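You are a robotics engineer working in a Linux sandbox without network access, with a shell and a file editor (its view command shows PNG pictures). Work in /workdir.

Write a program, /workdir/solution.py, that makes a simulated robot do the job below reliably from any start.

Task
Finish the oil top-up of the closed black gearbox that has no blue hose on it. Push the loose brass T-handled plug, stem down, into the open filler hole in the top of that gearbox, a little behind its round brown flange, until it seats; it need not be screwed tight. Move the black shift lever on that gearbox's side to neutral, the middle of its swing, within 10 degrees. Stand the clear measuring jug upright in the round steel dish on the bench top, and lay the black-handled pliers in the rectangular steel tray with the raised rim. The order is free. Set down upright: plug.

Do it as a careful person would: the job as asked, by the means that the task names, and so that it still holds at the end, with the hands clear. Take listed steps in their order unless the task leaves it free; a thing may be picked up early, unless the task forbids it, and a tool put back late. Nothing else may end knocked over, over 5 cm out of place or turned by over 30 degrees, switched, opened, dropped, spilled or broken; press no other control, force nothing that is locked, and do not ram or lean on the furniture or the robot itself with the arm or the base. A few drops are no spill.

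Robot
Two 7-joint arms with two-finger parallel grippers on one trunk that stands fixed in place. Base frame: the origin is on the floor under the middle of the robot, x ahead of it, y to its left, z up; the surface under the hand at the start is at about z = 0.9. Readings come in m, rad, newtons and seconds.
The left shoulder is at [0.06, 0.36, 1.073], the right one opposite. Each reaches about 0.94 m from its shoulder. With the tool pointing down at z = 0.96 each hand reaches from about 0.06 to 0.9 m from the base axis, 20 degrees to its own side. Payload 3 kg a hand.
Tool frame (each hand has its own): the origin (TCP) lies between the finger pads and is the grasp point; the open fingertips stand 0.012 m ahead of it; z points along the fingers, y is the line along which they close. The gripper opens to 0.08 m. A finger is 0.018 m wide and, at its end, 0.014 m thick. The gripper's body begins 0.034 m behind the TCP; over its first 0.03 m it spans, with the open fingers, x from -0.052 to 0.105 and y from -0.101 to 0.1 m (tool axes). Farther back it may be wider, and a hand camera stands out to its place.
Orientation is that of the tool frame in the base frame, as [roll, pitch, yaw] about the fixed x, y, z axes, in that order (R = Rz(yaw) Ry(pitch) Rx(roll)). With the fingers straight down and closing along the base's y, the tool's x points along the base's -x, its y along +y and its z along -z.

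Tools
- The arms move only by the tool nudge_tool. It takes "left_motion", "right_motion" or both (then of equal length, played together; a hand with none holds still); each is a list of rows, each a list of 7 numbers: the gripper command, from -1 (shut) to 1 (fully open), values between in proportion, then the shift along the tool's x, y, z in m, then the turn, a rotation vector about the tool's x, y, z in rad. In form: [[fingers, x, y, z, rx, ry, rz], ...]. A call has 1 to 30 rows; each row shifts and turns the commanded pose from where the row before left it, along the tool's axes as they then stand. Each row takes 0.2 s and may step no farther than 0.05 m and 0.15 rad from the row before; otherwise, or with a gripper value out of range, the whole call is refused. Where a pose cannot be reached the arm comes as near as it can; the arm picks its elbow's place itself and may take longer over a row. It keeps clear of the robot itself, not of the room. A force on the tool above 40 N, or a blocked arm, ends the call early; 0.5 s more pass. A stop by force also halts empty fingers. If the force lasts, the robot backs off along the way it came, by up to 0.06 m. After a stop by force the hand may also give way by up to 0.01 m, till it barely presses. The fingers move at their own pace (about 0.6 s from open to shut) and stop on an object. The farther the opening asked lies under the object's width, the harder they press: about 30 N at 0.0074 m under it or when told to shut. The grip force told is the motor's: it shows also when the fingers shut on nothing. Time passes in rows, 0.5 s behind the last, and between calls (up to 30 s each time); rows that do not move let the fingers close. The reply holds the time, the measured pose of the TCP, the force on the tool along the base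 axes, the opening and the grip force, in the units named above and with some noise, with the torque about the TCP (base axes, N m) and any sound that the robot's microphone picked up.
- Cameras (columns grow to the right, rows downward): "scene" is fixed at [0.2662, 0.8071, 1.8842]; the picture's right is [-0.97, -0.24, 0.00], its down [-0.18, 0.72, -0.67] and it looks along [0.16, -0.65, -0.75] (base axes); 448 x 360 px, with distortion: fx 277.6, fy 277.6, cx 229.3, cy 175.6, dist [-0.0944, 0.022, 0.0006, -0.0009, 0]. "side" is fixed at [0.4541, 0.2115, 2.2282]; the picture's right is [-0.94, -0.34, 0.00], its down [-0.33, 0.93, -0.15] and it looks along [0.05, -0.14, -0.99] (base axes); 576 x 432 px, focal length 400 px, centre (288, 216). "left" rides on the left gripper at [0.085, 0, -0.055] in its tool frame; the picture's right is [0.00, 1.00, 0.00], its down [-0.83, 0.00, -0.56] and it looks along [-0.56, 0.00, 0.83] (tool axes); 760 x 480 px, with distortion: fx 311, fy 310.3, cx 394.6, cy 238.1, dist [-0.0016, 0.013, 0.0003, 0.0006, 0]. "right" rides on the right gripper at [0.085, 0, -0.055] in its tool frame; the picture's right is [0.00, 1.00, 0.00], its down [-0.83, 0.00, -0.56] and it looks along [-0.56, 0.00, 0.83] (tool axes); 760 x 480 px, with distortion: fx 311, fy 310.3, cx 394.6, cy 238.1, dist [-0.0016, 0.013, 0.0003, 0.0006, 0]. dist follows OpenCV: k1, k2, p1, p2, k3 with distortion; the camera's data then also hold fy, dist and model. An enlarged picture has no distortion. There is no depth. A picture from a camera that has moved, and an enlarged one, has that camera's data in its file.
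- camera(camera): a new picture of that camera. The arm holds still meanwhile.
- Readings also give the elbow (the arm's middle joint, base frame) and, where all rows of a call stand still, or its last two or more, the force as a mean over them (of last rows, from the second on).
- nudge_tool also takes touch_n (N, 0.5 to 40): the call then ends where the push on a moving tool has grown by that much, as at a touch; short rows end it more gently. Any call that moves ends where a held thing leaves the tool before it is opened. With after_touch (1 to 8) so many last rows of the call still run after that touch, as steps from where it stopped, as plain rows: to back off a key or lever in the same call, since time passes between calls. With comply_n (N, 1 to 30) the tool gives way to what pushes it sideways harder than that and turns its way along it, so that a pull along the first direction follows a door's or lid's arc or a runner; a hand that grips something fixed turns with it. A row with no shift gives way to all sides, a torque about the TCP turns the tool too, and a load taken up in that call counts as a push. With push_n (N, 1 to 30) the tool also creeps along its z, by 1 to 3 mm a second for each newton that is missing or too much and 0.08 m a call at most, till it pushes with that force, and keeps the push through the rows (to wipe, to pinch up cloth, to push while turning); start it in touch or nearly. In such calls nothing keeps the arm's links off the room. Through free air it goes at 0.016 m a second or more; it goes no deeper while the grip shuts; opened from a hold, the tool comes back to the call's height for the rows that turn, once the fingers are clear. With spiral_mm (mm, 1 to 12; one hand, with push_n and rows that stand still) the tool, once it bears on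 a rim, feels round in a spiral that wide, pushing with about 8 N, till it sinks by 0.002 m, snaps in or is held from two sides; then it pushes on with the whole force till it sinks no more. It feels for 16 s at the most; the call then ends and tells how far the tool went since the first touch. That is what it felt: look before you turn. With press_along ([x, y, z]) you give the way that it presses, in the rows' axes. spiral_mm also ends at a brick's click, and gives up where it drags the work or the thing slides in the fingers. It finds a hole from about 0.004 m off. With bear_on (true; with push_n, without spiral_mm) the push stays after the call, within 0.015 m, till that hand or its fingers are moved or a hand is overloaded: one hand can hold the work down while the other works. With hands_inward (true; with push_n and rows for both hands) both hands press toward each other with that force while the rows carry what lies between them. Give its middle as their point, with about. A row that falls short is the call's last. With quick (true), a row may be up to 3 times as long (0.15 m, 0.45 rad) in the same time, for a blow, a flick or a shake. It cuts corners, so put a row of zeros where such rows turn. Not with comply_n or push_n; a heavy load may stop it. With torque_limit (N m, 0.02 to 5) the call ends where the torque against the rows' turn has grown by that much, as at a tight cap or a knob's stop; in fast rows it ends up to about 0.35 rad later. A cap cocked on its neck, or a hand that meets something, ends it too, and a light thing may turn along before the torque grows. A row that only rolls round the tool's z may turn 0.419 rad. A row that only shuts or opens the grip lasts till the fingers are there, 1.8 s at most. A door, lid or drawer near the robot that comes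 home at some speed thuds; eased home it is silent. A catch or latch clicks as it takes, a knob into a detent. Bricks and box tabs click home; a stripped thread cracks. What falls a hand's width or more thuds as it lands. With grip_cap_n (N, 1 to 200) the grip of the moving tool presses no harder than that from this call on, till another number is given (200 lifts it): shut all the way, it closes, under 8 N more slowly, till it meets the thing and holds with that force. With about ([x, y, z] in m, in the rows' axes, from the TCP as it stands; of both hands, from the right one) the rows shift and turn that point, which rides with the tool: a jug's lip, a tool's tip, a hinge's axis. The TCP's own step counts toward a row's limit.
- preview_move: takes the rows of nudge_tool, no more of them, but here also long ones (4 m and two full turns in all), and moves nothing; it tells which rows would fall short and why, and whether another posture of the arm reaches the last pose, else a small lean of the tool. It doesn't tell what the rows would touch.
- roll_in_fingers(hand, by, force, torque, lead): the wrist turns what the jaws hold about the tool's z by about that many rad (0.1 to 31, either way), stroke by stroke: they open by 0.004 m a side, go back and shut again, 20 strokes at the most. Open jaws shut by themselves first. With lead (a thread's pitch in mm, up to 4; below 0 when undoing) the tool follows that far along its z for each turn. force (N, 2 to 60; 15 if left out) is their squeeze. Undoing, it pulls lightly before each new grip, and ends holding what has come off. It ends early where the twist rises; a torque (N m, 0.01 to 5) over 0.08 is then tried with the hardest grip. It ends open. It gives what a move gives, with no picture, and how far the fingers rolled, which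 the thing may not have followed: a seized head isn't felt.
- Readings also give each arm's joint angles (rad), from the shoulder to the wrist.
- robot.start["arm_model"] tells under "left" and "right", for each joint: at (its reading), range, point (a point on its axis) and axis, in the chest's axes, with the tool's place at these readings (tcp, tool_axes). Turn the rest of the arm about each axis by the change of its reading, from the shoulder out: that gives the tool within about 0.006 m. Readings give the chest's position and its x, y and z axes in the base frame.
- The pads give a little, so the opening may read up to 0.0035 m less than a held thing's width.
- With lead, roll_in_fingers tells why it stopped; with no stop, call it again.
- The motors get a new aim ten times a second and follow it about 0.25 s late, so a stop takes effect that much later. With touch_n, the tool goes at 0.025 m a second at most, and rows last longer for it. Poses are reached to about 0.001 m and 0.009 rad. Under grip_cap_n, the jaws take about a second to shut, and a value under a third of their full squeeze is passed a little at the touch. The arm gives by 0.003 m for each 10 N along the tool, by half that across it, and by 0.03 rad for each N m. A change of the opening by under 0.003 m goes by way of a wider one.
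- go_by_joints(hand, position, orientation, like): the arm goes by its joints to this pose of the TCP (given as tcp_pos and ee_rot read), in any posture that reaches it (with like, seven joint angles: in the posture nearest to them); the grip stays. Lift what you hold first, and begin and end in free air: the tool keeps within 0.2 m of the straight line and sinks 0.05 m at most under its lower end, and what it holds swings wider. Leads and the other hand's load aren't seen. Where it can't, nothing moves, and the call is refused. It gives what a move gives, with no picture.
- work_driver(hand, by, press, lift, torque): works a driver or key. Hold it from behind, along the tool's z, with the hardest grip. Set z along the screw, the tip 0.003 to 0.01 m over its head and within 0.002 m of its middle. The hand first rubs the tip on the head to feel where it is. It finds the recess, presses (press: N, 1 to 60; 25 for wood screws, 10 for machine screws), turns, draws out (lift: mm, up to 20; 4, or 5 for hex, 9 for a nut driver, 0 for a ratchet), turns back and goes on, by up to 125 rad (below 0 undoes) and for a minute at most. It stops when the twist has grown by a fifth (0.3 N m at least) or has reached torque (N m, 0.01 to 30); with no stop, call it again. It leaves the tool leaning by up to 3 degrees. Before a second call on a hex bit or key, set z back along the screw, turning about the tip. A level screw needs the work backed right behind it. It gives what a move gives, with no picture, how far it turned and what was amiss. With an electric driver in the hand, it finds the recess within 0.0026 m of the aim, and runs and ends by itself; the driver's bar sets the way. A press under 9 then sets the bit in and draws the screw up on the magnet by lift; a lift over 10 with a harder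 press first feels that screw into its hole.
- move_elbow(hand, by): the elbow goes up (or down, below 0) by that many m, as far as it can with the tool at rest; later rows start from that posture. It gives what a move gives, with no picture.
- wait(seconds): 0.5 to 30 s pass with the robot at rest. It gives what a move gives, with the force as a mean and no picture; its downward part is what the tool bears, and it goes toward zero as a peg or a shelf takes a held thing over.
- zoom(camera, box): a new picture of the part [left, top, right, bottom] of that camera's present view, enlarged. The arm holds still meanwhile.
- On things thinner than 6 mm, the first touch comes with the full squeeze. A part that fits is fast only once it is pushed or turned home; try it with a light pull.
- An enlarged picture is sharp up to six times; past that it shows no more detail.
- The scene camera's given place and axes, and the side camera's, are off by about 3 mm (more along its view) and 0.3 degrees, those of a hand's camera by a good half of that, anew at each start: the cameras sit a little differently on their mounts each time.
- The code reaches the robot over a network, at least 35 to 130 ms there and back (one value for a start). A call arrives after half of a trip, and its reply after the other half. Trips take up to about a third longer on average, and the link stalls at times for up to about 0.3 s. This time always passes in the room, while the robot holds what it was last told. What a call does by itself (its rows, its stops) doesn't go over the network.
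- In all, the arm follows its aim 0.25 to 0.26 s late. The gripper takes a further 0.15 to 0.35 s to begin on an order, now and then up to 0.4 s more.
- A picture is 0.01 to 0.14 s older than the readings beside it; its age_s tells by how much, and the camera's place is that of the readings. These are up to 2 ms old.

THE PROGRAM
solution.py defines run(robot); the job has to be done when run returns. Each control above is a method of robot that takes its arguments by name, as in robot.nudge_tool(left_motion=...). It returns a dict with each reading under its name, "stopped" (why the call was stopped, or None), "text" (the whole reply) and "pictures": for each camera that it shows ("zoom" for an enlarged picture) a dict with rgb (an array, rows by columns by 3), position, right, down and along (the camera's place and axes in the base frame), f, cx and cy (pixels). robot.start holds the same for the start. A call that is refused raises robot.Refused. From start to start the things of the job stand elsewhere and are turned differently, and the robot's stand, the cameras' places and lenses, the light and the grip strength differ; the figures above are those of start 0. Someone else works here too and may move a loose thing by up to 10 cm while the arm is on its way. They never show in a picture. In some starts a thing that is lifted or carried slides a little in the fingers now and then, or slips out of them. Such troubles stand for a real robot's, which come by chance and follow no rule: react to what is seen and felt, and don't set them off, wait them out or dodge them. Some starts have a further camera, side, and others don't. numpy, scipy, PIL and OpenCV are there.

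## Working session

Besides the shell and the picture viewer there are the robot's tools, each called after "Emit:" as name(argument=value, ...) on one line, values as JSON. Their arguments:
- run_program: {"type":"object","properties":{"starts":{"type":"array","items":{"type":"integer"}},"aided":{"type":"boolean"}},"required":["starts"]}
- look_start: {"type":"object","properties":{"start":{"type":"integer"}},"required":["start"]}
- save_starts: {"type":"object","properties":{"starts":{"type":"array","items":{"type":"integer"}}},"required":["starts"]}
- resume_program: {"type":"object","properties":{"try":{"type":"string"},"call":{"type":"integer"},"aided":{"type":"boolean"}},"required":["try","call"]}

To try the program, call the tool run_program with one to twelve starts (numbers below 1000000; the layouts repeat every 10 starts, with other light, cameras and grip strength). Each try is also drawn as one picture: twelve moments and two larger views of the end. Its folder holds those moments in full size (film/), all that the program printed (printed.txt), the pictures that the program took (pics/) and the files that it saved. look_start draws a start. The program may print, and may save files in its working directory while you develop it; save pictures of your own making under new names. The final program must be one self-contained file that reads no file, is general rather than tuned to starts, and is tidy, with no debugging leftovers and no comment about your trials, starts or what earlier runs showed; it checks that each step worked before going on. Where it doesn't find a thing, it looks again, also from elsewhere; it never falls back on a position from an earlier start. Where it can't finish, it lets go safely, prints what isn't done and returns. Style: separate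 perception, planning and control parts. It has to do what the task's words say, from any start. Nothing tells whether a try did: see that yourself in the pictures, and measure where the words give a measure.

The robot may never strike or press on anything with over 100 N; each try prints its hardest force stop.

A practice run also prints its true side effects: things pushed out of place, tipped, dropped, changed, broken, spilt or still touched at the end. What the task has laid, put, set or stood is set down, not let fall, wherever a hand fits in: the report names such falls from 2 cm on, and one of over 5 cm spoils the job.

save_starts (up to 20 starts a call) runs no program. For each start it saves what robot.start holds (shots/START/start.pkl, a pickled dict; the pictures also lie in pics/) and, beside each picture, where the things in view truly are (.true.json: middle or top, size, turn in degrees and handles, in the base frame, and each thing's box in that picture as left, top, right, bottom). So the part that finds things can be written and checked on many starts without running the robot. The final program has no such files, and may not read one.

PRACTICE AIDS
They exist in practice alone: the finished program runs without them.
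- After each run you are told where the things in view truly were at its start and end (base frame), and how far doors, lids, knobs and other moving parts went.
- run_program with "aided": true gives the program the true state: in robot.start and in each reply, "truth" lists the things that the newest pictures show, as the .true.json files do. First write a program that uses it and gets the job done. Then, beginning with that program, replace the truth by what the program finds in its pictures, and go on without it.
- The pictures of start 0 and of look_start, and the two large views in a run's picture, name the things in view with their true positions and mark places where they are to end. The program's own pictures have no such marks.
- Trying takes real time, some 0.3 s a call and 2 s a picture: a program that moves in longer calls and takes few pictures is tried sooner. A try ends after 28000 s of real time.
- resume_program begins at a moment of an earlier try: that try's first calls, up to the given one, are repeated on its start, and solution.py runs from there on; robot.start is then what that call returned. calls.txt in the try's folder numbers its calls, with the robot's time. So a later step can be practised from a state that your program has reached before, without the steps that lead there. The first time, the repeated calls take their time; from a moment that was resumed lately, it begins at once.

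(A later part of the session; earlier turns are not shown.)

```bash
cd /workdir && wc -l src/*.py dev/dbg.py && cat src/p0.py src/p1.py
```

```text
   77 src/p0.py
  122 src/p1.py
  309 src/p2.py
  237 src/p3.py
  470 src/p4.py
   79 dev/dbg.py
 1294 total
"""Finish a gearbox oil top-up: seat the filler plug, shift the lever to neutral,
stand the measuring jug in the dish and lay the pliers in the tray.

The file has four parts: shapes of the things, perception, planning and control.
Lengths are in metres and angles in radians. A pose is a 4 x 4 matrix in the base frame.
"""
import math
from collections import namedtuple
from contextlib import suppress
from functools import cached_property

import cv2
import numpy as np
from scipy import fft
from scipy.spatial.transform import Rotation

BENCH = 0.9
UP = np.array([0.0, 0.0, 1.0])


# ---------------------------------------------------------------- poses

def make_pose(place, axes=None):
    pose = np.eye(4)
    pose[:3, 3] = place
    if axes is not None:
        pose[:3, :3] = axes
    return pose


def turn(vector):
    return Rotation.from_rotvec(vector).as_matrix()


def standing(x, y, yaw, z=BENCH):
    return make_pose([x, y, z], turn(UP * yaw))


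def shifted(pose, shift):
    return make_pose(pose[:3, 3] + shift, pose[:3, :3])


def raised(pose, height):
    return shifted(pose, UP * height)


def carry(pose, points):
    """Points given in a pose's own frame, in the frame that the pose is given in."""
    return np.asarray(points, float) @ pose[:3, :3].T + pose[:3, 3]


def inverse(pose):
    return make_pose(-pose[:3, :3].T @ pose[:3, 3], pose[:3, :3].T)


def yaw_of(pose):
    return math.atan2(pose[1, 0], pose[0, 0])


def tilt_of(pose):
    return math.acos(np.clip(pose[2, 2], -1, 1))


def wrap(angle, period=2 * math.pi):
    return (angle + period / 2) % period - period / 2


def gap(a, b):
    """Distance and angle between two poses."""
    angle = Rotation.from_matrix(a[:3, :3].T @ b[:3, :3]).magnitude()
    return float(np.linalg.norm(a[:3, 3] - b[:3, 3])), float(angle)


def tool_down(place, yaw=0.0, lean=0.0):
    """Fingers down. At yaw 0 the camera is on the robot's side; a lean makes it look more steeply."""
    return make_pose(place, turn(UP * yaw) @ np.diag([-1.0, 1.0, -1.0]) @ turn([0, lean, 0]))


# ---------------------------------------------------------------- shapes of the things
# Each shape has its origin on the bench under the thing, with z up.

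def path(corners, z=None, spacing=0.003):
    """An edge as rows of point and direction, along a line of corners."""
    corners = np.asarray(corners, float)
    if z is not None:
        corners = np.column_stack([corners, np.full(len(corners), z)])
    run = np.append(0, np.cumsum(np.linalg.norm(np.diff(corners, axis=0), axis=1)))
    count = max(2, round(run[-1] / spacing))
    marks = (np.arange(count) + 0.5) * run[-1] / count
    before, points, after = (np.column_stack([np.interp(marks + side, run, c) for c in corners.T])
                             for side in (-spacing / 4, 0, spacing / 4))
    return np.hstack([points, (after - before) / np.linalg.norm(after - before, axis=1)[:, None]])


def arc(radius, start=0.0, end=2 * math.pi, middle=(0, 0)):
    angles = np.linspace(start, end, 73)
    return np.column_stack([np.cos(angles), np.sin(angles)]) * radius + middle


def rounded_box(length, width, radius):
    signs = [(1, 1), (-1, 1), (-1, -1), (1, -1)]
    corners = [arc(radius, k * math.pi / 2, (k + 1) * math.pi / 2,
                   (sx * (length / 2 - radius), sy * (width / 2 - radius))) for k, (sx, sy) in enumerate(signs)]
    return np.vstack(corners + [corners[0][:1]])


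def prism(corners, bottom, top):
    return np.vstack([np.insert(corners, 2, z, axis=1) for z in (bottom, top)])


def beside(line, offset):
    along = np.gradient(line, axis=0)
    return line + offset * along[:, ::-1] * [-1, 1] / np.linalg.norm(along, axis=1)[:, None]


# The gearbox: origin under the filler hole, x away from the flange.
RING_TOP, HOLE_FLOOR = 0.294, 0.289
FLANGE_MIDDLE, FLANGE_RADIUS = np.array([-0.1, -0.0365, 0.212]), 0.058
FILLER_EDGES = np.vstack([path(arc(radius), RING_TOP, 0.0015) for radius in (0.0167, 0.0092)])
NAME_PLATE = [(-0.013, -0.095), (-0.013, -0.041), (-0.004, -0.041), (0.002, -0.046), (0.011, -0.05),
              (0.011, -0.095), (-0.013, -0.095)]
FLANGE_EDGE = path(np.insert(arc(FLANGE_RADIUS), 0, 0, axis=1) + FLANGE_MIDDLE, spacing=0.005)
GEARBOX_EDGES = np.vstack([path(NAME_PLATE, 0.287), FILLER_EDGES[::3], FLANGE_EDGE])

# The lever: origin on its shaft at the plate's outer face, z along the lever, turning about y.
LEVER_SHAFT = np.array([-0.006, -0.1205, 0.266])
LEVER_EDGES = np.vstack([
    path([(-0.0087, 0, -0.009), (-0.0087, 0, 0.035), (0.0087, 0, 0.035), (0.0087, 0, -0.009)], spacing=0.002),
    path(np.insert(arc(0.0038, middle=(0, 0.028)), 1, -0.014, axis=1), spacing=0.001),
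    path(np.insert(arc(0.0065), 1, -0.0065, axis=1), spacing=0.002),
    *(path([(side, 0, 0.028), (side, -0.014, 0.028)], spacing=0.001) for side in (-0.0038, 0.0038))])

# The plug: origin under the stem, x along the T-bar. Its parts are convex.
BAR_HEIGHT, BAR_END, BAR_RADIUS = 0.0333, 0.0218, 0.0037
PLUG_LYING, PLUG_LYING_FOOT = math.radians(113), 0.0167
PLUG_MIDDLE = np.array([0, 0, 0.017])
PLUG_PARTS = [
    prism(arc(0.0078)[:-1:3], 0.0004, 0.0075),
    prism(arc(0.0132)[:-1:12], 0.0075, 0.0155),
    prism(arc(0.0038)[:-1:6], 0.0155, BAR_HEIGHT),
    np.vstack([np.roll(prism(arc(BAR_RADIUS * math.cos(a))[:-1:6], -end, end), 1, axis=1)
               for a in (0, 0.5, 1.0, 1.5) for end in [BAR_END - BAR_RADIUS * (1 - math.sin(a))]]) + UP * BAR_HEIGHT]

# The jug: x towards the handle.
JUG_HEIGHT, JUG_RIM = 0.145, 0.0598
JUG_SPOUT = np.array([(-0.07, 0.007), (-0.072, 0), (-0.07, -0.007)])
JUG_EDGES = np.vstack([
    path(np.vstack([JUG_SPOUT[1:], arc(JUG_RIM, -2.4, 2.4), JUG_SPOUT[:2]]), JUG_HEIGHT),
    path(arc(0.0495), 0.002, 0.005), path(arc(0.0405), 0.001, 0.015),
    *(path([(0.06, side), (0.092, side)], 0.13, 0.002) for side in (-0.0107, 0.0107))])

DISH_RIM, DISH_FLOOR = 0.041, 0.014
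DISH_EDGES = np.vstack([path(arc(0.074), DISH_RIM), path(arc(0.0625), DISH_FLOOR, 0.008)])

# The tray: x along its length.
TRAY_RIM, TRAY_FLOOR = 0.018, (0.22, 0.16)
TRAY_EDGES = np.vstack([path(rounded_box(0.24, 0.18, 0.012), TRAY_RIM, 0.004),
                        path(rounded_box(*TRAY_FLOOR, 0.008), 0.002, 0.012)])

# The pliers: x from the jaws to the handles' ends. The crosswise strokes beyond the ends count
# against things whose arms run on.
PLIERS_HANDLES = np.array([
    [(-0.027, 0.0101), (0.0, 0.02), (0.02, 0.0251), (0.04, 0.0278), (0.06, 0.0278), (0.078, 0.0258)],
    [(-0.025, -0.0072), (0.0, -0.0161), (0.02, -0.0225), (0.04, -0.0265), (0.06, -0.027), (0.079, -0.0246)]])
PLIERS_HEAD = [[(-0.0625, 0.0062), (-0.091, -0.001)], [(-0.0617, -0.0125), (-0.092, -0.012)],
               [(-0.043, 0.006), (-0.028, 0.012)], [(-0.043, -0.006), (-0.026, -0.009)]]
PLIERS_EDGES = np.vstack([
    *(path(beside(handle, side), 0.007) for handle in PLIERS_HANDLES for side in (-0.0046, 0.0046)),
    *(path(line, 0.004, 0.002) for line in PLIERS_HEAD), path(arc(0.0089, middle=(-0.05, -0.0007)), 0.008, 0.0015),
    *(path(handle[-1] + [(x, -0.008), (x, 0.008)], 0.007, 0.004) for handle in PLIERS_HANDLES
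      for x in np.arange(0.008, 0.025, 0.004))])

# Edges; the point to look at and the radius round it; the turn after which the thing looks the
# same again; the least score at which it counts as seen.
Shape = namedtuple("Shape", "edges middle radius period least_score")
SHAPES = {
    "gearbox": Shape(GEARBOX_EDGES, (-0.04, -0.04, 0.26), 0.1, 2 * math.pi, 0.42),
    "filler": Shape(FILLER_EDGES, (0, 0, RING_TOP), 0.02, 0, 0.4),
    "lever": Shape(LEVER_EDGES, (0, 0, 0.015), 0.035, 0, 0.4),
    "plug": Shape(None, PLUG_MIDDLE, 0.03, 2 * math.pi, 0.68),
    "jug": Shape(JUG_EDGES, (0, 0, 0.1), 0.11, 2 * math.pi, 0.48),
    "dish": Shape(DISH_EDGES, (0, 0, 0.03), 0.08, 0, 0.65),
    "tray": Shape(TRAY_EDGES, (0, 0, 0.01), 0.15, math.pi, 0.65),
    "pliers": Shape(PLIERS_EDGES, (-0.01, 0, 0.007), 0.1, 2 * math.pi, 0.53),
}

# Boxes (lowest and highest corner) that hold each thing, to keep clear of.
BOXES = {
    "gearbox": [((-0.118, -0.095, 0.154), (-0.08, 0.022, 0.27)), ((-0.08, -0.11, 0.1), (0.22, 0.05, 0.29)),
                ((0.025, -0.135, 0.1), (0.22, 0.075, 0.33)), ((-0.055, -0.115, 0), (0.14, 0.04, 0.1)),
                ((-0.02, -0.175, 0), (0.04, -0.11, 0.09)), ((0.07, -0.215, 0.236), (0.096, 0.195, 0.26))],
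    "jug": [((-0.065, -0.055, 0), (0.055, 0.055, JUG_HEIGHT)), ((0.055, -0.01, 0.025), (0.103, 0.01, 0.138))],
    "dish": [((-0.07, -0.07, 0), (0.07, 0.07, DISH_RIM))],
    "tray": [((-0.12, -0.09, 0), (0.12, -0.082, TRAY_RIM)), ((-0.12, 0.082, 0), (0.12, 0.09, TRAY_RIM)),
             ((-0.12, -0.09, 0), (-0.112, 0.09, TRAY_RIM)), ((0.112, -0.09, 0), (0.12, 0.09, TRAY_RIM))],
    "plug": [((-BAR_END, -0.012, 0), (BAR_END, 0.012, 0.037))],
    "pliers": [((-0.1, -0.032, 0), (0.08, 0.032, 0.012))],
}
```

```bash
cd /workdir && cat src/p2.py
```

```text
# ---------------------------------------------------------------- perception

Fit = namedtuple("Fit", "pose score")


class View:
    """A hand camera's picture without distortion, and the part of it that the fingers leave free."""

    def __init__(self, picture, tool, opening):
        self.f, self.middle = float(picture["f"]), np.array([picture["cx"], picture["cy"]], float)
        self.eye = np.asarray(picture["position"], float)
        self.axes = np.array([picture["right"], picture["down"], picture["along"]], float)
        self.rgb = np.ascontiguousarray(picture["rgb"])
        self.free = np.ones(self.rgb.shape[:2], np.float32)
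        if picture.get("dist") is not None:
            given, square = (np.array([[self.f, 0, self.middle[0]], [0, fy, self.middle[1]], [0, 0, 1]])
                             for fy in (picture.get("fy", self.f), self.f))
            table = cv2.initUndistortRectifyMap(given, np.asarray(picture["dist"], float), None, square,
                                                self.rgb.shape[1::-1], cv2.CV_32FC1)
            self.rgb = cv2.remap(self.rgb, *table, cv2.INTER_LINEAR, borderMode=cv2.BORDER_REPLICATE)
            self.free = cv2.remap(self.free, *table, cv2.INTER_NEAREST)
        self.free = cv2.erode(self.free, np.ones((9, 9)), borderValue=0)
        for side in (-1, 1):
            finger = [(x, side * (opening / 2 + y), z) for x in (-0.009, 0.009)
                      for y, z in ((0, 0.01), (0.015, 0.01), (0.03, -0.035), (0, -0.035))]
            paint_hull(self.free, self.project(carry(tool, finger)), 0)
        self.fields = {}

    def depth(self, points):
        return (points - self.eye) @ self.axes[2]

    def project(self, points):
        local = (points - self.eye) @ self.axes.T
        return self.middle + self.f * local[..., :2] / np.maximum(local[..., 2:], 1e-3)

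    def on_level(self, pixel, height):
        """Where a pixel's ray meets a level plane, or None."""
        ray = np.append((pixel - self.middle) / self.f, 1) @ self.axes
        if ray[2] < -0.1 and height < self.eye[2]:
            return self.eye + ray * (height - self.eye[2]) / ray[2]
        return None

    def edge_field(self, blur):
        level = int(np.clip(round(2 * math.log2(blur)), 0, 8))
        if level not in self.fields:
            self.fields[level] = edge_directions(self.rgb, 2 ** (level / 2), self.free)
        return self.fields[level]

    def from_above(self, grid, height):
        """The edge field of a level plane as if seen from straight above, and its free part."""
        pixels = self.project(np.dstack([grid, np.full(grid.shape[:2], height)]))
        free = sample(self.free, pixels)
        field = edge_directions(sample(self.rgb, pixels, cv2.BORDER_REPLICATE), 1.2, free)
        return field[..., 0] + 1j * field[..., 1], free

    @cached_property
    def brass(self):
        """Per pixel, from 0 to 1, how much its colour is that of brass."""
        red, green, blue = np.moveaxis(cv2.GaussianBlur(self.rgb.astype(np.float32), (0, 0), 0.7), 2, 0)
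        yellow = (green - blue) / (green + blue + 20)
        reddish = (red - green) / (red + green + 20)
        return np.clip((yellow - 0.35 * np.maximum(reddish, 0.05) - 0.075) / 0.09, 0, 1)


def sample(image, pixels, border=cv2.BORDER_CONSTANT):
    return cv2.remap(image, np.ascontiguousarray(pixels, np.float32), None, cv2.INTER_LINEAR, borderMode=border)


def paint_hull(image, pixels, value):
    cv2.fillConvexPoly(image, cv2.convexHull(np.clip(pixels * 16, -1e6, 1e6).astype(np.int32)), value, shift=4)


def edge_directions(rgb, blur, free):
    """Per pixel, the doubled direction across the edge there; its length says how clear the edge is."""
    smooth = cv2.GaussianBlur(np.log(rgb.astype(np.float32) + 10), (0, 0), blur)
    gx, gy = (cv2.Sobel(smooth, cv2.CV_32F, *order) * (blur / 8) for order in ((1, 0), (0, 1)))
    field = np.dstack([(gx * gx - gy * gy).mean(axis=2), (2 * gx * gy).mean(axis=2)])
    strength = np.hypot(field[..., 0], field[..., 1])
    around = cv2.GaussianBlur(strength, (0, 0), 2 * blur) + 0.012 ** 2
    return field * (free / (around + strength / 3))[..., None]


def carry_all(poses, points):
    return points @ poses[:, :3, :3].transpose(0, 2, 1) + poses[:, None, :3, 3]


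def edge_score(views, edges, poses, grain):
    """How well the edges lie on those in the views, for each of many poses."""
    points = carry_all(poses, edges[:, :3])
    onward = carry_all(poses, edges[:, :3] + 1e-4 * edges[:, 3:])
    total, seen = np.zeros(len(poses)), np.zeros(len(poses))
    for view in views:
        pixels = view.project(points)
        dx, dy = np.moveaxis(view.project(onward) - pixels, -1, 0)
        field = sample(view.edge_field(grain * view.f / max(view.depth(points[0]).mean(), 0.05)), pixels)
        match = field[..., 0] * (dy * dy - dx * dx) - field[..., 1] * 2 * dx * dy
        total += (match / (dx * dx + dy * dy + 1e-12)).mean(axis=1)
        seen += sample(view.free, pixels).mean(axis=1)
    return total / np.maximum(seen, 0.35 + 0.25 * len(views))


class BrassPatch:
    """The brass pixels of a view round one place, to compare with the plug's silhouette."""

    def __init__(self, view, place, radius=0.042, side=160):
        self.view = view
        self.scale = side * max(view.depth(place), 0.05) / (2 * radius * view.f)
        self.corner = view.project(place) - side / 2 / self.scale
        pixels = np.dstack(np.meshgrid(np.arange(side), np.arange(side))) / self.scale + self.corner
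        self.brass = cv2.morphologyEx(sample(view.brass, pixels), cv2.MORPH_CLOSE, np.ones((3, 3)))
        self.free = np.maximum(sample(view.free, pixels), self.brass)
        self.amount = float(self.brass.sum())

    def overlap(self, poses):
        """Shared area over joint area, for each of many poses of the plug."""
        scores = []
        for parts in zip(*((self.view.project(carry_all(poses, part)) - self.corner) * self.scale
                           for part in PLUG_PARTS)):
            drawn = np.zeros(self.brass.shape, np.uint8)
            for part in parts:
                paint_hull(drawn, part, 1)
            inside = drawn.view(bool)
            shared = self.brass[inside].sum()
            scores.append(shared / (self.free[inside].sum() + self.amount - shared + 1))
        return np.array(scores)


def middle_of(name, pose):
    return carry(pose, SHAPES[name].middle)


def matcher(name, views, near):
    """A function that scores many poses of a thing near the given one, at a coarser or finer grain."""
    if name != "plug":
        return lambda poses, grain=0.001: edge_score(views, SHAPES[name].edges, poses, grain)
    patches = [BrassPatch(view, middle_of(name, near)) for view in views]
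    return lambda poses, grain=None: sum(patch.overlap(poses) for patch in patches) / len(patches)


def varied(pose, frame, steps):
    """The pose after each of the steps: three shifts and three turns, in the given frame."""
    steps = np.asarray(steps, float)
    moves = np.tile(np.eye(4), (len(steps), 1, 1))
    moves[:, :3, 3], moves[:, :3, :3] = steps[:, :3], turn(steps[:, 3:])
    return frame @ moves @ inverse(frame) @ pose


def fit(name, views, pose, spread, frame=None, grains=(0.002, 0.001)):
    """The best pose near the given one, by sampling ever more narrowly round the best samples."""
    score = matcher(name, views, pose)
    frame = make_pose(middle_of(name, pose)) if frame is None else frame
    chance = np.random.default_rng(0)
    for stage, grain in enumerate(grains):
        mean, cover = np.zeros(6), np.diag(np.square(np.multiply(spread, 0.4 ** stage)))
        for _ in range(5):
            steps = chance.multivariate_normal(mean, cover, 80, method="eigh")
            steps[0] = mean
            best = steps[np.argsort(-score(varied(pose, frame, steps), grain))[:10]]
            cover = 0.25 * cover + 0.75 * (best - mean).T @ (best - mean) / len(best)
            mean = best.mean(axis=0)
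        pose = varied(pose, frame, [mean])[0]
    return Fit(pose, float(score(pose[None], grains[-1])[0]))


def fit_level(name, views, pose, shift=0.002, rise=0.0):
    """Fit a thing that keeps its tilt."""
    return fit(name, views, pose, [shift, shift, rise, 0, 0, 0.06 if SHAPES[name].period else 0])


def fit_resting(name, views, pose):
    """Fit a thing that rests level on its floor, unless it clearly leans on something."""
    level = fit_level(name, views, pose)
    if name not in ("plug", "pliers", "jug"):
        return level
    leaning = fit(name, views, level.pose, [0.004] * 3 + [0.1] * 3, grains=(0.004, 0.002, 0.001))
    return leaning if leaning.score > level.score + 0.12 and gap(leaning.pose, level.pose)[1] > 0.06 else level


def edge_places(name, views, middle, reach, floor, count=5, cell=0.002):
    """Likely standing poses of a thing within an area, by correlation of its level edges."""
    shape = SHAPES[name]
    level = shape.edges[np.abs(shape.edges[:, 5]) < 1e-6]
    radius = np.linalg.norm(level[:, :2], axis=1).max()
    sizes = [fft.next_fast_len(int(2 * (r + radius) / cell) + 8) for r in reach]
    grid = np.dstack(np.meshgrid(*(m + (np.arange(n) - n // 2) * cell for m, n in zip(middle, sizes))))
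    layers = []
    for z in np.unique(level[:, 2].round(4)):
        fields, free = zip(*(view.from_above(grid, floor + z) for view in views))
        spectrum = fft.fft2((sum(fields) / np.maximum(sum(free), 1)).astype(np.complex64))
        layers.append((level[np.abs(level[:, 2] - z) < 1e-4], spectrum))
    best, best_yaw = np.full(grid.shape[:2], -np.inf), np.zeros(grid.shape[:2])
    for yaw in np.arange(0, shape.period + 1e-6, 2.5 * cell / radius):
        product = 0
        for edges, spectrum in layers:
            points, along = ((edges[:, k] + 1j * edges[:, k + 1]) * np.exp(1j * yaw) for k in (0, 3))
            stencil = np.zeros(spectrum.shape, np.complex64)
            np.add.at(stencil, tuple(np.rint(part / cell).astype(int) for part in (points.imag, points.real)),
                      -along ** 2)
            product = product + spectrum * fft.fft2(stencil).conj()
        scores = fft.ifft2(product).real
        best_yaw[scores > best] = yaw
        best = np.maximum(best, scores)
    best[(np.abs(grid - middle) > reach).any(axis=2)] = -np.inf
    places = []
    for _ in range(count):
        index = np.unravel_index(np.argmax(best), best.shape)
        places.append(standing(*grid[index], best_yaw[index], floor))
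        best[np.linalg.norm(grid - grid[index], axis=2) < radius / 4] = -np.inf
    return places


def brass_places(views, middle, reach, floor):
    """Likely standing and lying poses of the plug within an area, at brass patches of its size."""
    rests = [standing(0, 0, 0, 0), make_pose(UP * PLUG_LYING_FOOT, turn([PLUG_LYING, 0, 0]))]
    places, spots = [], []
    for view in views:
        _, _, stats, centres = cv2.connectedComponentsWithStats((view.brass > 0.6).astype(np.uint8))
        for area, centre in zip(stats[1:, cv2.CC_STAT_AREA], centres[1:]):
            spot = view.on_level(centre, floor + 0.014)
            if spot is None or (np.abs(spot[:2] - middle) > reach).any():
                continue
            if not 2.5e-4 < area * (view.depth(spot) / view.f) ** 2 < 1.8e-3:
                continue
            if any(np.linalg.norm(spot - other) < 0.02 for other in spots):
                continue
            spots.append(spot)
            for rest in rests:
                poses = np.array([standing(0, 0, yaw, floor) @ rest for yaw in np.arange(24) * math.pi / 12])
                for pose in poses:
                    height = middle_of("plug", pose)[2]
                    pose[:3, 3] += view.on_level(centre, height) - middle_of("plug", pose)
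                places.append(poses[np.argmax(matcher("plug", [view], poses[0])(poses))])
    return places


def floor_under(world, place):
    """The height of the surface on which a thing at this place would rest."""
    if "gearbox" in world:
        x, y, _ = carry(inverse(world["gearbox"]), place)
        if -0.05 < x < 0.22 and -0.11 < y < 0.05:
            return BENCH + HOLE_FLOOR
    if "dish" in world and np.linalg.norm(place[:2] - world["dish"][:2, 3]) < 0.045:
        return BENCH + DISH_FLOOR
    return BENCH


def sightings(name, views, world, middle, reach):
    """Fits of a thing within an area, on each surface that it may rest on, the best first."""
    floors = {"plug": (0, DISH_FLOOR, HOLE_FLOOR), "jug": (0, DISH_FLOOR)}.get(name, (0,))
    fits = []
    for floor in np.add(BENCH, floors):
        places = (brass_places(views, middle, reach, floor) if name == "plug"
                  else edge_places(name, views, middle, reach, floor))
        fits += [fit_level(name, views, pose) for pose in places
                 if len(floors) == 1 or abs(floor_under(world, middle_of(name, pose)) - floor) < 1e-6]
    return sorted(fits, key=lambda found: -found.score)


def find_near(name, view, world, guess, reach):
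    """The best fit of a thing at the guess or within reach of it."""
    fits = sightings(name, [view], world, guess[:2, 3], (reach + 0.02 * (name == "plug"),) * 2)
    best = max(fits + [fit_level(name, [view], guess)], key=lambda found: found.score)
    return fit_resting(name, [view], best.pose)


def held_pose(name, view, tool, expected):
    """The pose of a held thing: the fingers have centred it, and it may have slid and swung between them."""
    least = SHAPES[name].least_score
    kept = fit(name, [view], expected, [0, 0.0015, 0, 0, 0, 0], tool)
    steps = [(x, 0, z, 0, swing, 0) for x in (-0.004, 0, 0.004) for z in np.arange(-0.003, 0.013, 0.003)
             for swing in np.arange(-0.5, 0.51, 0.05)]
    poses = varied(kept.pose, tool, steps)
    guess = poses[np.argmax(matcher(name, [view], expected)(poses, 0.002))]
    slid = fit(name, [view], guess, [0.002, 0.0005, 0.002, 0.01, 0.03, 0.01], tool)
    distance, angle = gap(slid.pose, kept.pose)
    if (distance > 0.003 or angle > 0.09) and slid.score > max(least, kept.score + (0.05 if name == "plug" else 0.15)):
        return slid.pose
    return kept.pose if kept.score > least else expected


def lever_pose(view, gearbox):
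    """The fit of the shift lever, and its angle from neutral."""
    shaft = gearbox @ make_pose(LEVER_SHAFT)
    poses = varied(shaft, shaft, [(x, y, 0, 0, angle, 0) for x in np.arange(-0.006, 0.007, 0.002)
                                  for y in np.arange(-0.006, 0.007, 0.002) for angle in np.arange(-0.65, 0.66, 0.05)])
    guess = poses[np.argmax(matcher("lever", [view], shaft)(poses, 0.001))]
    found = fit("lever", [view], guess, [0.001, 0.001, 0, 0, 0.04, 0], shaft, (0.001, 0.0005))
    along = gearbox[:3, :3].T @ found.pose[:3, 2]
    return found, math.atan2(along[0], along[2])


def hanging_pose(view, lying):
    """The pose of the plug once it has swung down about its bar."""
    bar = lying @ make_pose([0, 0, BAR_HEIGHT])
    poses = varied(lying, bar, [(0, 0, 0, angle, 0, 0) for angle in np.arange(-2.6, 2.6, 0.05)])
    return poses[np.argmax(matcher("plug", [view], bar @ make_pose(-PLUG_MIDDLE))(poses))]


def filler_pose(views, gearbox):
    """The gearbox's pose as set by its filler ring."""
    shifts = np.arange(-0.012, 0.0121, 0.001)
    poses = varied(gearbox, np.eye(4), [(x, y, 0, 0, 0, 0) for x in shifts for y in shifts])
    guess = poses[np.argmax(matcher("filler", views, gearbox)(poses, 0.0007))]
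    return fit("filler", views, guess, [0.001, 0.001, 0, 0, 0, 0], grains=(0.0008, 0.0005, 0.0004))


def way_gone(name, before, after):
    return np.linalg.norm(middle_of(name, after) - middle_of(name, before))
```

```bash
cd /workdir && cat src/p3.py
```

```text
# ---------------------------------------------------------------- planning

SIDES = {"left": 1, "right": -1}
SHOULDER = np.array([0.06, 0.36, 1.073])
LONGEST_REACH = 0.705
WRIST_RANGE = (-3.25, 1.7)
TRAVEL_HEIGHT = BENCH + 0.22
MARGIN = 0.025

# Balls (middle and radius, in the tool frame) that hold the hand, its camera and the wrist.
HAND_BALLS = np.array([*((0, y, z, 0.033) for y in (-0.07, -0.025, 0.025, 0.07) for z in (-0.066, -0.09)),
                       (-0.03, 0, -0.058, 0.024), (0.055, 0, -0.075, 0.015), (0.085, 0, -0.055, 0.026),
                       *((0, 0, z, 0.06) for z in (-0.15, -0.2, -0.25, -0.3))])
# Balls that hold a carried thing, in its own frame.
LOAD_BALLS = {
    "plug": np.array([(0, 0, 0.02, 0.024)]),
    "jug": np.array([(0, 0, 0.05, 0.055), (0, 0, 0.1, 0.065), (0.09, 0, 0.045, 0.02), (0.09, 0, 0.115, 0.025)]),
    "pliers": np.array([(x, y, 0.007, 0.01) for x, y in ((-0.09, 0), (-0.04, 0), (0.02, -0.025), (0.02, 0.025),
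                                                         (0.07, -0.025), (0.07, 0.025))]),
}

# The tool's pose in the thing's frame, the opening to come with, the width that the fingers
# should meet, and how much less good this grip is than the best one.
Grip = namedtuple("Grip", "tool opening width cost")
Plan = namedtuple("Plan", "cost hand grip goal")


def shoulder_of(hand):
    return SHOULDER * [1, SIDES[hand], 1]


def wrist_of(hand, tool):
    """The middle of the wrist, and the direction from the tool's axis to it."""
    flange = carry(tool, [0, 0, -0.207])
    inward = shoulder_of(hand) - flange
    inward -= tool[:3, 2] * (inward @ tool[:3, 2])
    inward /= np.linalg.norm(inward) + 1e-9
    return flange + 0.088 * inward, inward


def heading(hand, tool):
    """The tool's yaw, counted the way round that the last joint can turn, and about that joint's angle."""
    outward = tool[:3, 3] - shoulder_of(hand)
    bearing = math.atan2(outward[1], outward[0])
    yaw = math.atan2(-tool[0, 1], tool[1, 1])
    joint = wrap(SIDES[hand] * (yaw - bearing) - np.mean(WRIST_RANGE)) + np.mean(WRIST_RANGE)
    return bearing + SIDES[hand] * joint, joint


def stretch(hand, tool):
    return np.linalg.norm(wrist_of(hand, tool)[0] - shoulder_of(hand))


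def in_reach(hand, tool):
    return stretch(hand, tool) < LONGEST_REACH and WRIST_RANGE[0] < heading(hand, tool)[1] < WRIST_RANGE[1]


def between(hand, start, goal, step, swing):
    """Evenly spaced poses from start (left out) to goal, turning the way that the wrist can."""
    yaws = [heading(hand, pose)[0] for pose in (start, goal)]
    if gap(start, goal)[1] < 0.5:
        yaws[1] = yaws[0] + wrap(yaws[1] - yaws[0])
    first, last = (turn(-UP * yaw) @ pose[:3, :3] for yaw, pose in zip(yaws, (start, goal)))
    lean = Rotation.from_matrix(first.T @ last).as_rotvec()
    shift = goal[:3, 3] - start[:3, 3]
    count = max(1, math.ceil(np.linalg.norm(shift) / step),
                math.ceil((abs(yaws[1] - yaws[0]) + np.linalg.norm(lean)) / swing))
    return [make_pose(start[:3, 3] + part * shift,
                      turn(UP * np.interp(part, (0, 1), yaws)) @ first @ turn(part * lean))
            for part in np.arange(1, count + 1) / count]


def carry_balls(pose, balls):
    return np.column_stack([carry(pose, balls[:, :3]), balls[:, 3]])


def finger_balls(opening):
    return np.array([(0, side * (opening / 2 + y), z, radius) for side in (-1, 1)
                     for y, z, radius in ((0.008, 0.002, 0.01), (0.014, -0.022, 0.014))])


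def distance_to(world, names, balls):
    """The least distance from the balls to the named things."""
    least = 1.0
    for name in set(names) & set(world):
        local = carry(inverse(world[name]), balls[:, :3])
        for low, high in BOXES[name]:
            outside = np.maximum(np.subtract(low, local), np.subtract(local, high))
            depth = np.linalg.norm(np.maximum(outside, 0), axis=1) + np.minimum(outside.max(axis=1), 0)
            least = min(least, (depth - balls[:, 3]).min())
    return least


def clearance(world, hand, tool, opening, touching=(), load=None):
    """The room round the arm and its load. The fingers and the load may come to the things in touching."""
    wrist, inward = wrist_of(hand, tool)
    body = np.vstack([carry_balls(tool, HAND_BALLS), [*wrist, 0.075], [*(wrist + 0.1 * inward + 0.05 * UP), 0.07]])
    tips = finger_balls(opening) if load is None else np.vstack([finger_balls(opening), load])
    others = set(world) - set(touching)
    return min(distance_to(world, others | set(touching) & {"gearbox"}, body), (body[:, 2] - body[:, 3]).min() - BENCH,
               distance_to(world, others, carry_balls(tool, tips)))


def route(world, hand, start, goal, opening, touching=(), load=None):
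    """The shortest way up, across and down that keeps clear and in reach, or None."""
    def room(tool):
        return clearance(world, hand, tool, opening, touching, load)

    def lifted(pose, height, pull):
        return shifted(pose, [-pull, 0, max(height - pose[2, 3], 0)])

    def length(way):
        return sum(gap(a, b)[0] for a, b in zip(way, way[1:]))

    needed = min(MARGIN, room(start) - 0.004, room(goal) - 0.004)
    lowest = max(start[2, 3], goal[2, 3])
    if load is None and np.linalg.norm(start[:2, 3] - goal[:2, 3]) > 0.13:
        lowest = max(lowest, TRAVEL_HEIGHT)
    heights = [lowest] + [height for height in BENCH + np.array([0.15, 0.22, 0.3, 0.38]) if height > lowest]
    ways = [[start, lifted(start, height, first), lifted(goal, height, second), goal]
            for height in heights for first in (0, 0.05, 0.12) for second in (0, 0.05, 0.12)]
    if min(start[2, 3], goal[2, 3]) > TRAVEL_HEIGHT:
        ways.append([start, goal])
    for way in sorted(ways, key=length):
        tools = (tool for a, b in zip(way, way[1:]) for tool in between(hand, a, b, 0.02, 0.15))
        if all(room(tool) >= needed and stretch(hand, tool) < LONGEST_REACH + 0.01 for tool in tools):
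            return [pose for before, pose in zip(way, way[1:]) if max(gap(before, pose)) > 1e-4]
    return None


def pose_cost(world, hand, tool, opening, touching, hover):
    """How awkward it is to come down to this pose from above: infinite where it cannot be done."""
    above = raised(tool, hover)
    if not (in_reach(hand, tool) and in_reach(hand, above)):
        return math.inf
    room = min(clearance(world, hand, pose, opening, touching) for pose in (tool, raised(tool, hover / 2), above))
    if room < 0:
        return math.inf
    farthest = carry(tool, HAND_BALLS[:, :3])[:, 0].max()
    return (3 * max(0.0, 1 - room / MARGIN) ** 2 + 0.1 * (heading(hand, tool)[1] - np.mean(WRIST_RANGE)) ** 2
            + 10 * max(0.0, stretch(hand, above) - 0.62) + 3 * farthest - 2 * SIDES[hand] * tool[1, 3])


def high_stop(world, hand, tool, opening, touching):
    """The highest pose straight above the tool's from which to look, as far as reach and room allow."""
    for height in (0.11, 0.09, 0.07):
        above = raised(tool, height)
        if in_reach(hand, above) and clearance(world, hand, above, opening, touching) > 0.005:
            return above
    return raised(tool, 0.055)


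def grips_for(name, pose):
    """The ways to take hold of a thing that rests in this pose."""
    flips = (0, math.pi)
    if name == "jug":
        wall = make_pose([JUG_RIM - 0.0015, 0, JUG_HEIGHT - 0.018], turn([0, 0.08, 0]))
        return [Grip(standing(0, 0, side * angle, 0) @ wall @ tool_down([0, 0, 0], math.pi / 2 + flip),
                     0.05, 0.004, abs(angle - 1.5))
                for side in (-1, 1) for angle in (1.0, 1.25, 1.5, 1.75, 2.0) for flip in flips]
    if name == "pliers":
        return [Grip(tool_down([*handle[1:3].mean(axis=0), 0.014], math.atan2(*(handle[2] - handle[1])[::-1]) + flip),
                     0.024, 0.0097, 0) for handle in PLIERS_HANDLES for flip in flips]
    if tilt_of(pose) < 0.4:
        return [Grip(tool_down([0, 0, BAR_HEIGHT - 0.003], flip, lean), 0.036, 2 * BAR_RADIUS, 4 * abs(lean))
                for flip in flips for lean in (-0.2, 0, 0.2)]
    bar = carry(pose, [0, 0, BAR_HEIGHT])
    tools = [(tool_down(bar + UP * 0.008, yaw_of(pose) + math.pi / 2 + flip, lean), lean)
             for flip in flips for lean in (-0.45, -0.25, 0, 0.25)]
    return [Grip(inverse(pose) @ tool, 0.06, 2 * BAR_END, 4 * abs(lean)) for tool, lean in tools]


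def goals_for(name, world):
    """The poses in which a thing may end, each with how much less good it is than the best."""
    if name == "plug":
        return [(world["gearbox"] @ standing(0, 0, yaw, HOLE_FLOOR), 0) for yaw in np.arange(12) * math.pi / 6]
    if name == "pliers":
        return [(world["tray"] @ standing(0, 0, flip + yaw, 0.002) @ standing(0.01, 0, 0, 0), 2 * abs(yaw))
                for flip in (0, math.pi) for yaw in (-0.25, 0, 0.25)]
    x, y = world["dish"][:2, 3]
    return [(standing(x, y, math.pi + yaw, BENCH + DISH_FLOOR), max(0.0, abs(yaw) - 0.6) ** 2)
            for yaw in np.arange(-12, 12) * math.pi / 12]


DESTINATIONS = {"plug": "gearbox", "jug": "dish", "pliers": "tray"}
HOVER = {"plug": 0.06, "jug": 0.055, "pliers": 0.05}


def goal_plans(world, name, hand, grip, start):
    """The ways to put down a thing that this hand holds by this grip, coming from start."""
    plans = []
    others = {other: pose for other, pose in world.items() if other != name}
    for goal, cost in goals_for(name, world):
        tool = goal @ grip.tool
        cost += pose_cost(others, hand, tool, grip.opening, ["gearbox"] * (name == "plug"), HOVER[name])
        cost += 0.3 * abs(heading(hand, tool)[0] - heading(hand, start)[0])
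        if name == "jug":
            cost += 4 * max(0.0, 1 - distance_to(world, ["gearbox"], carry_balls(goal, LOAD_BALLS[name])) / MARGIN)
        plans.append(Plan(cost, hand, grip, goal))
    return sorted((plan for plan in plans if plan.cost < math.inf), key=lambda plan: plan.cost)


def touchable(world, name):
    """A thing and what it rests on."""
    place = middle_of(name, world[name])
    return [name] + {0: [], DISH_FLOOR: ["dish"], HOLE_FLOOR: ["gearbox"]}[round(floor_under(world, place) - BENCH, 4)]


def grip_plans(world, name, failed, onward):
    """The ways to take a thing, the best first, and those near a failed tool pose last.

    With onward, only those count that lead on to the thing's goal.
    """
    plans = []
    pose = world[name]
    for hand in SIDES:
        for grip in grips_for(name, pose):
            tool = pose @ grip.tool
            cost = grip.cost + pose_cost(world, hand, tool, grip.opening, touchable(world, name), HOVER[name])
            cost += 4 * sum(distance < 0.012 and angle < 0.15 for distance, angle in (gap(tool, t) for t in failed))
            if cost < math.inf:
                ends = goal_plans(world, name, hand, grip, tool) if onward else [Plan(0, hand, grip, None)]
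                plans += [end._replace(cost=cost + end.cost) for end in ends[:1]]
    return sorted(plans, key=lambda plan: plan.cost)


def is_done(name, world):
    """Whether a thing is where the job wants it."""
    pose = inverse(world[DESTINATIONS[name]]) @ world[name]
    if name == "pliers":
        corners = carry(pose, [(-0.1, -0.005, 0), (0.08, -0.03, 0), (0.08, 0.03, 0)])
        return bool((np.abs(corners[:, :2]) < np.divide(TRAY_FLOOR, 2) + 0.003).all()) and tilt_of(pose) < 0.1
    if name == "jug":
        return np.linalg.norm(pose[:2, 3]) < 0.018 and tilt_of(pose) < 0.1
    return np.linalg.norm(pose[:2, 3]) < 0.003 and pose[2, 3] < HOLE_FLOOR + 0.0028 and tilt_of(pose) < 0.15
```

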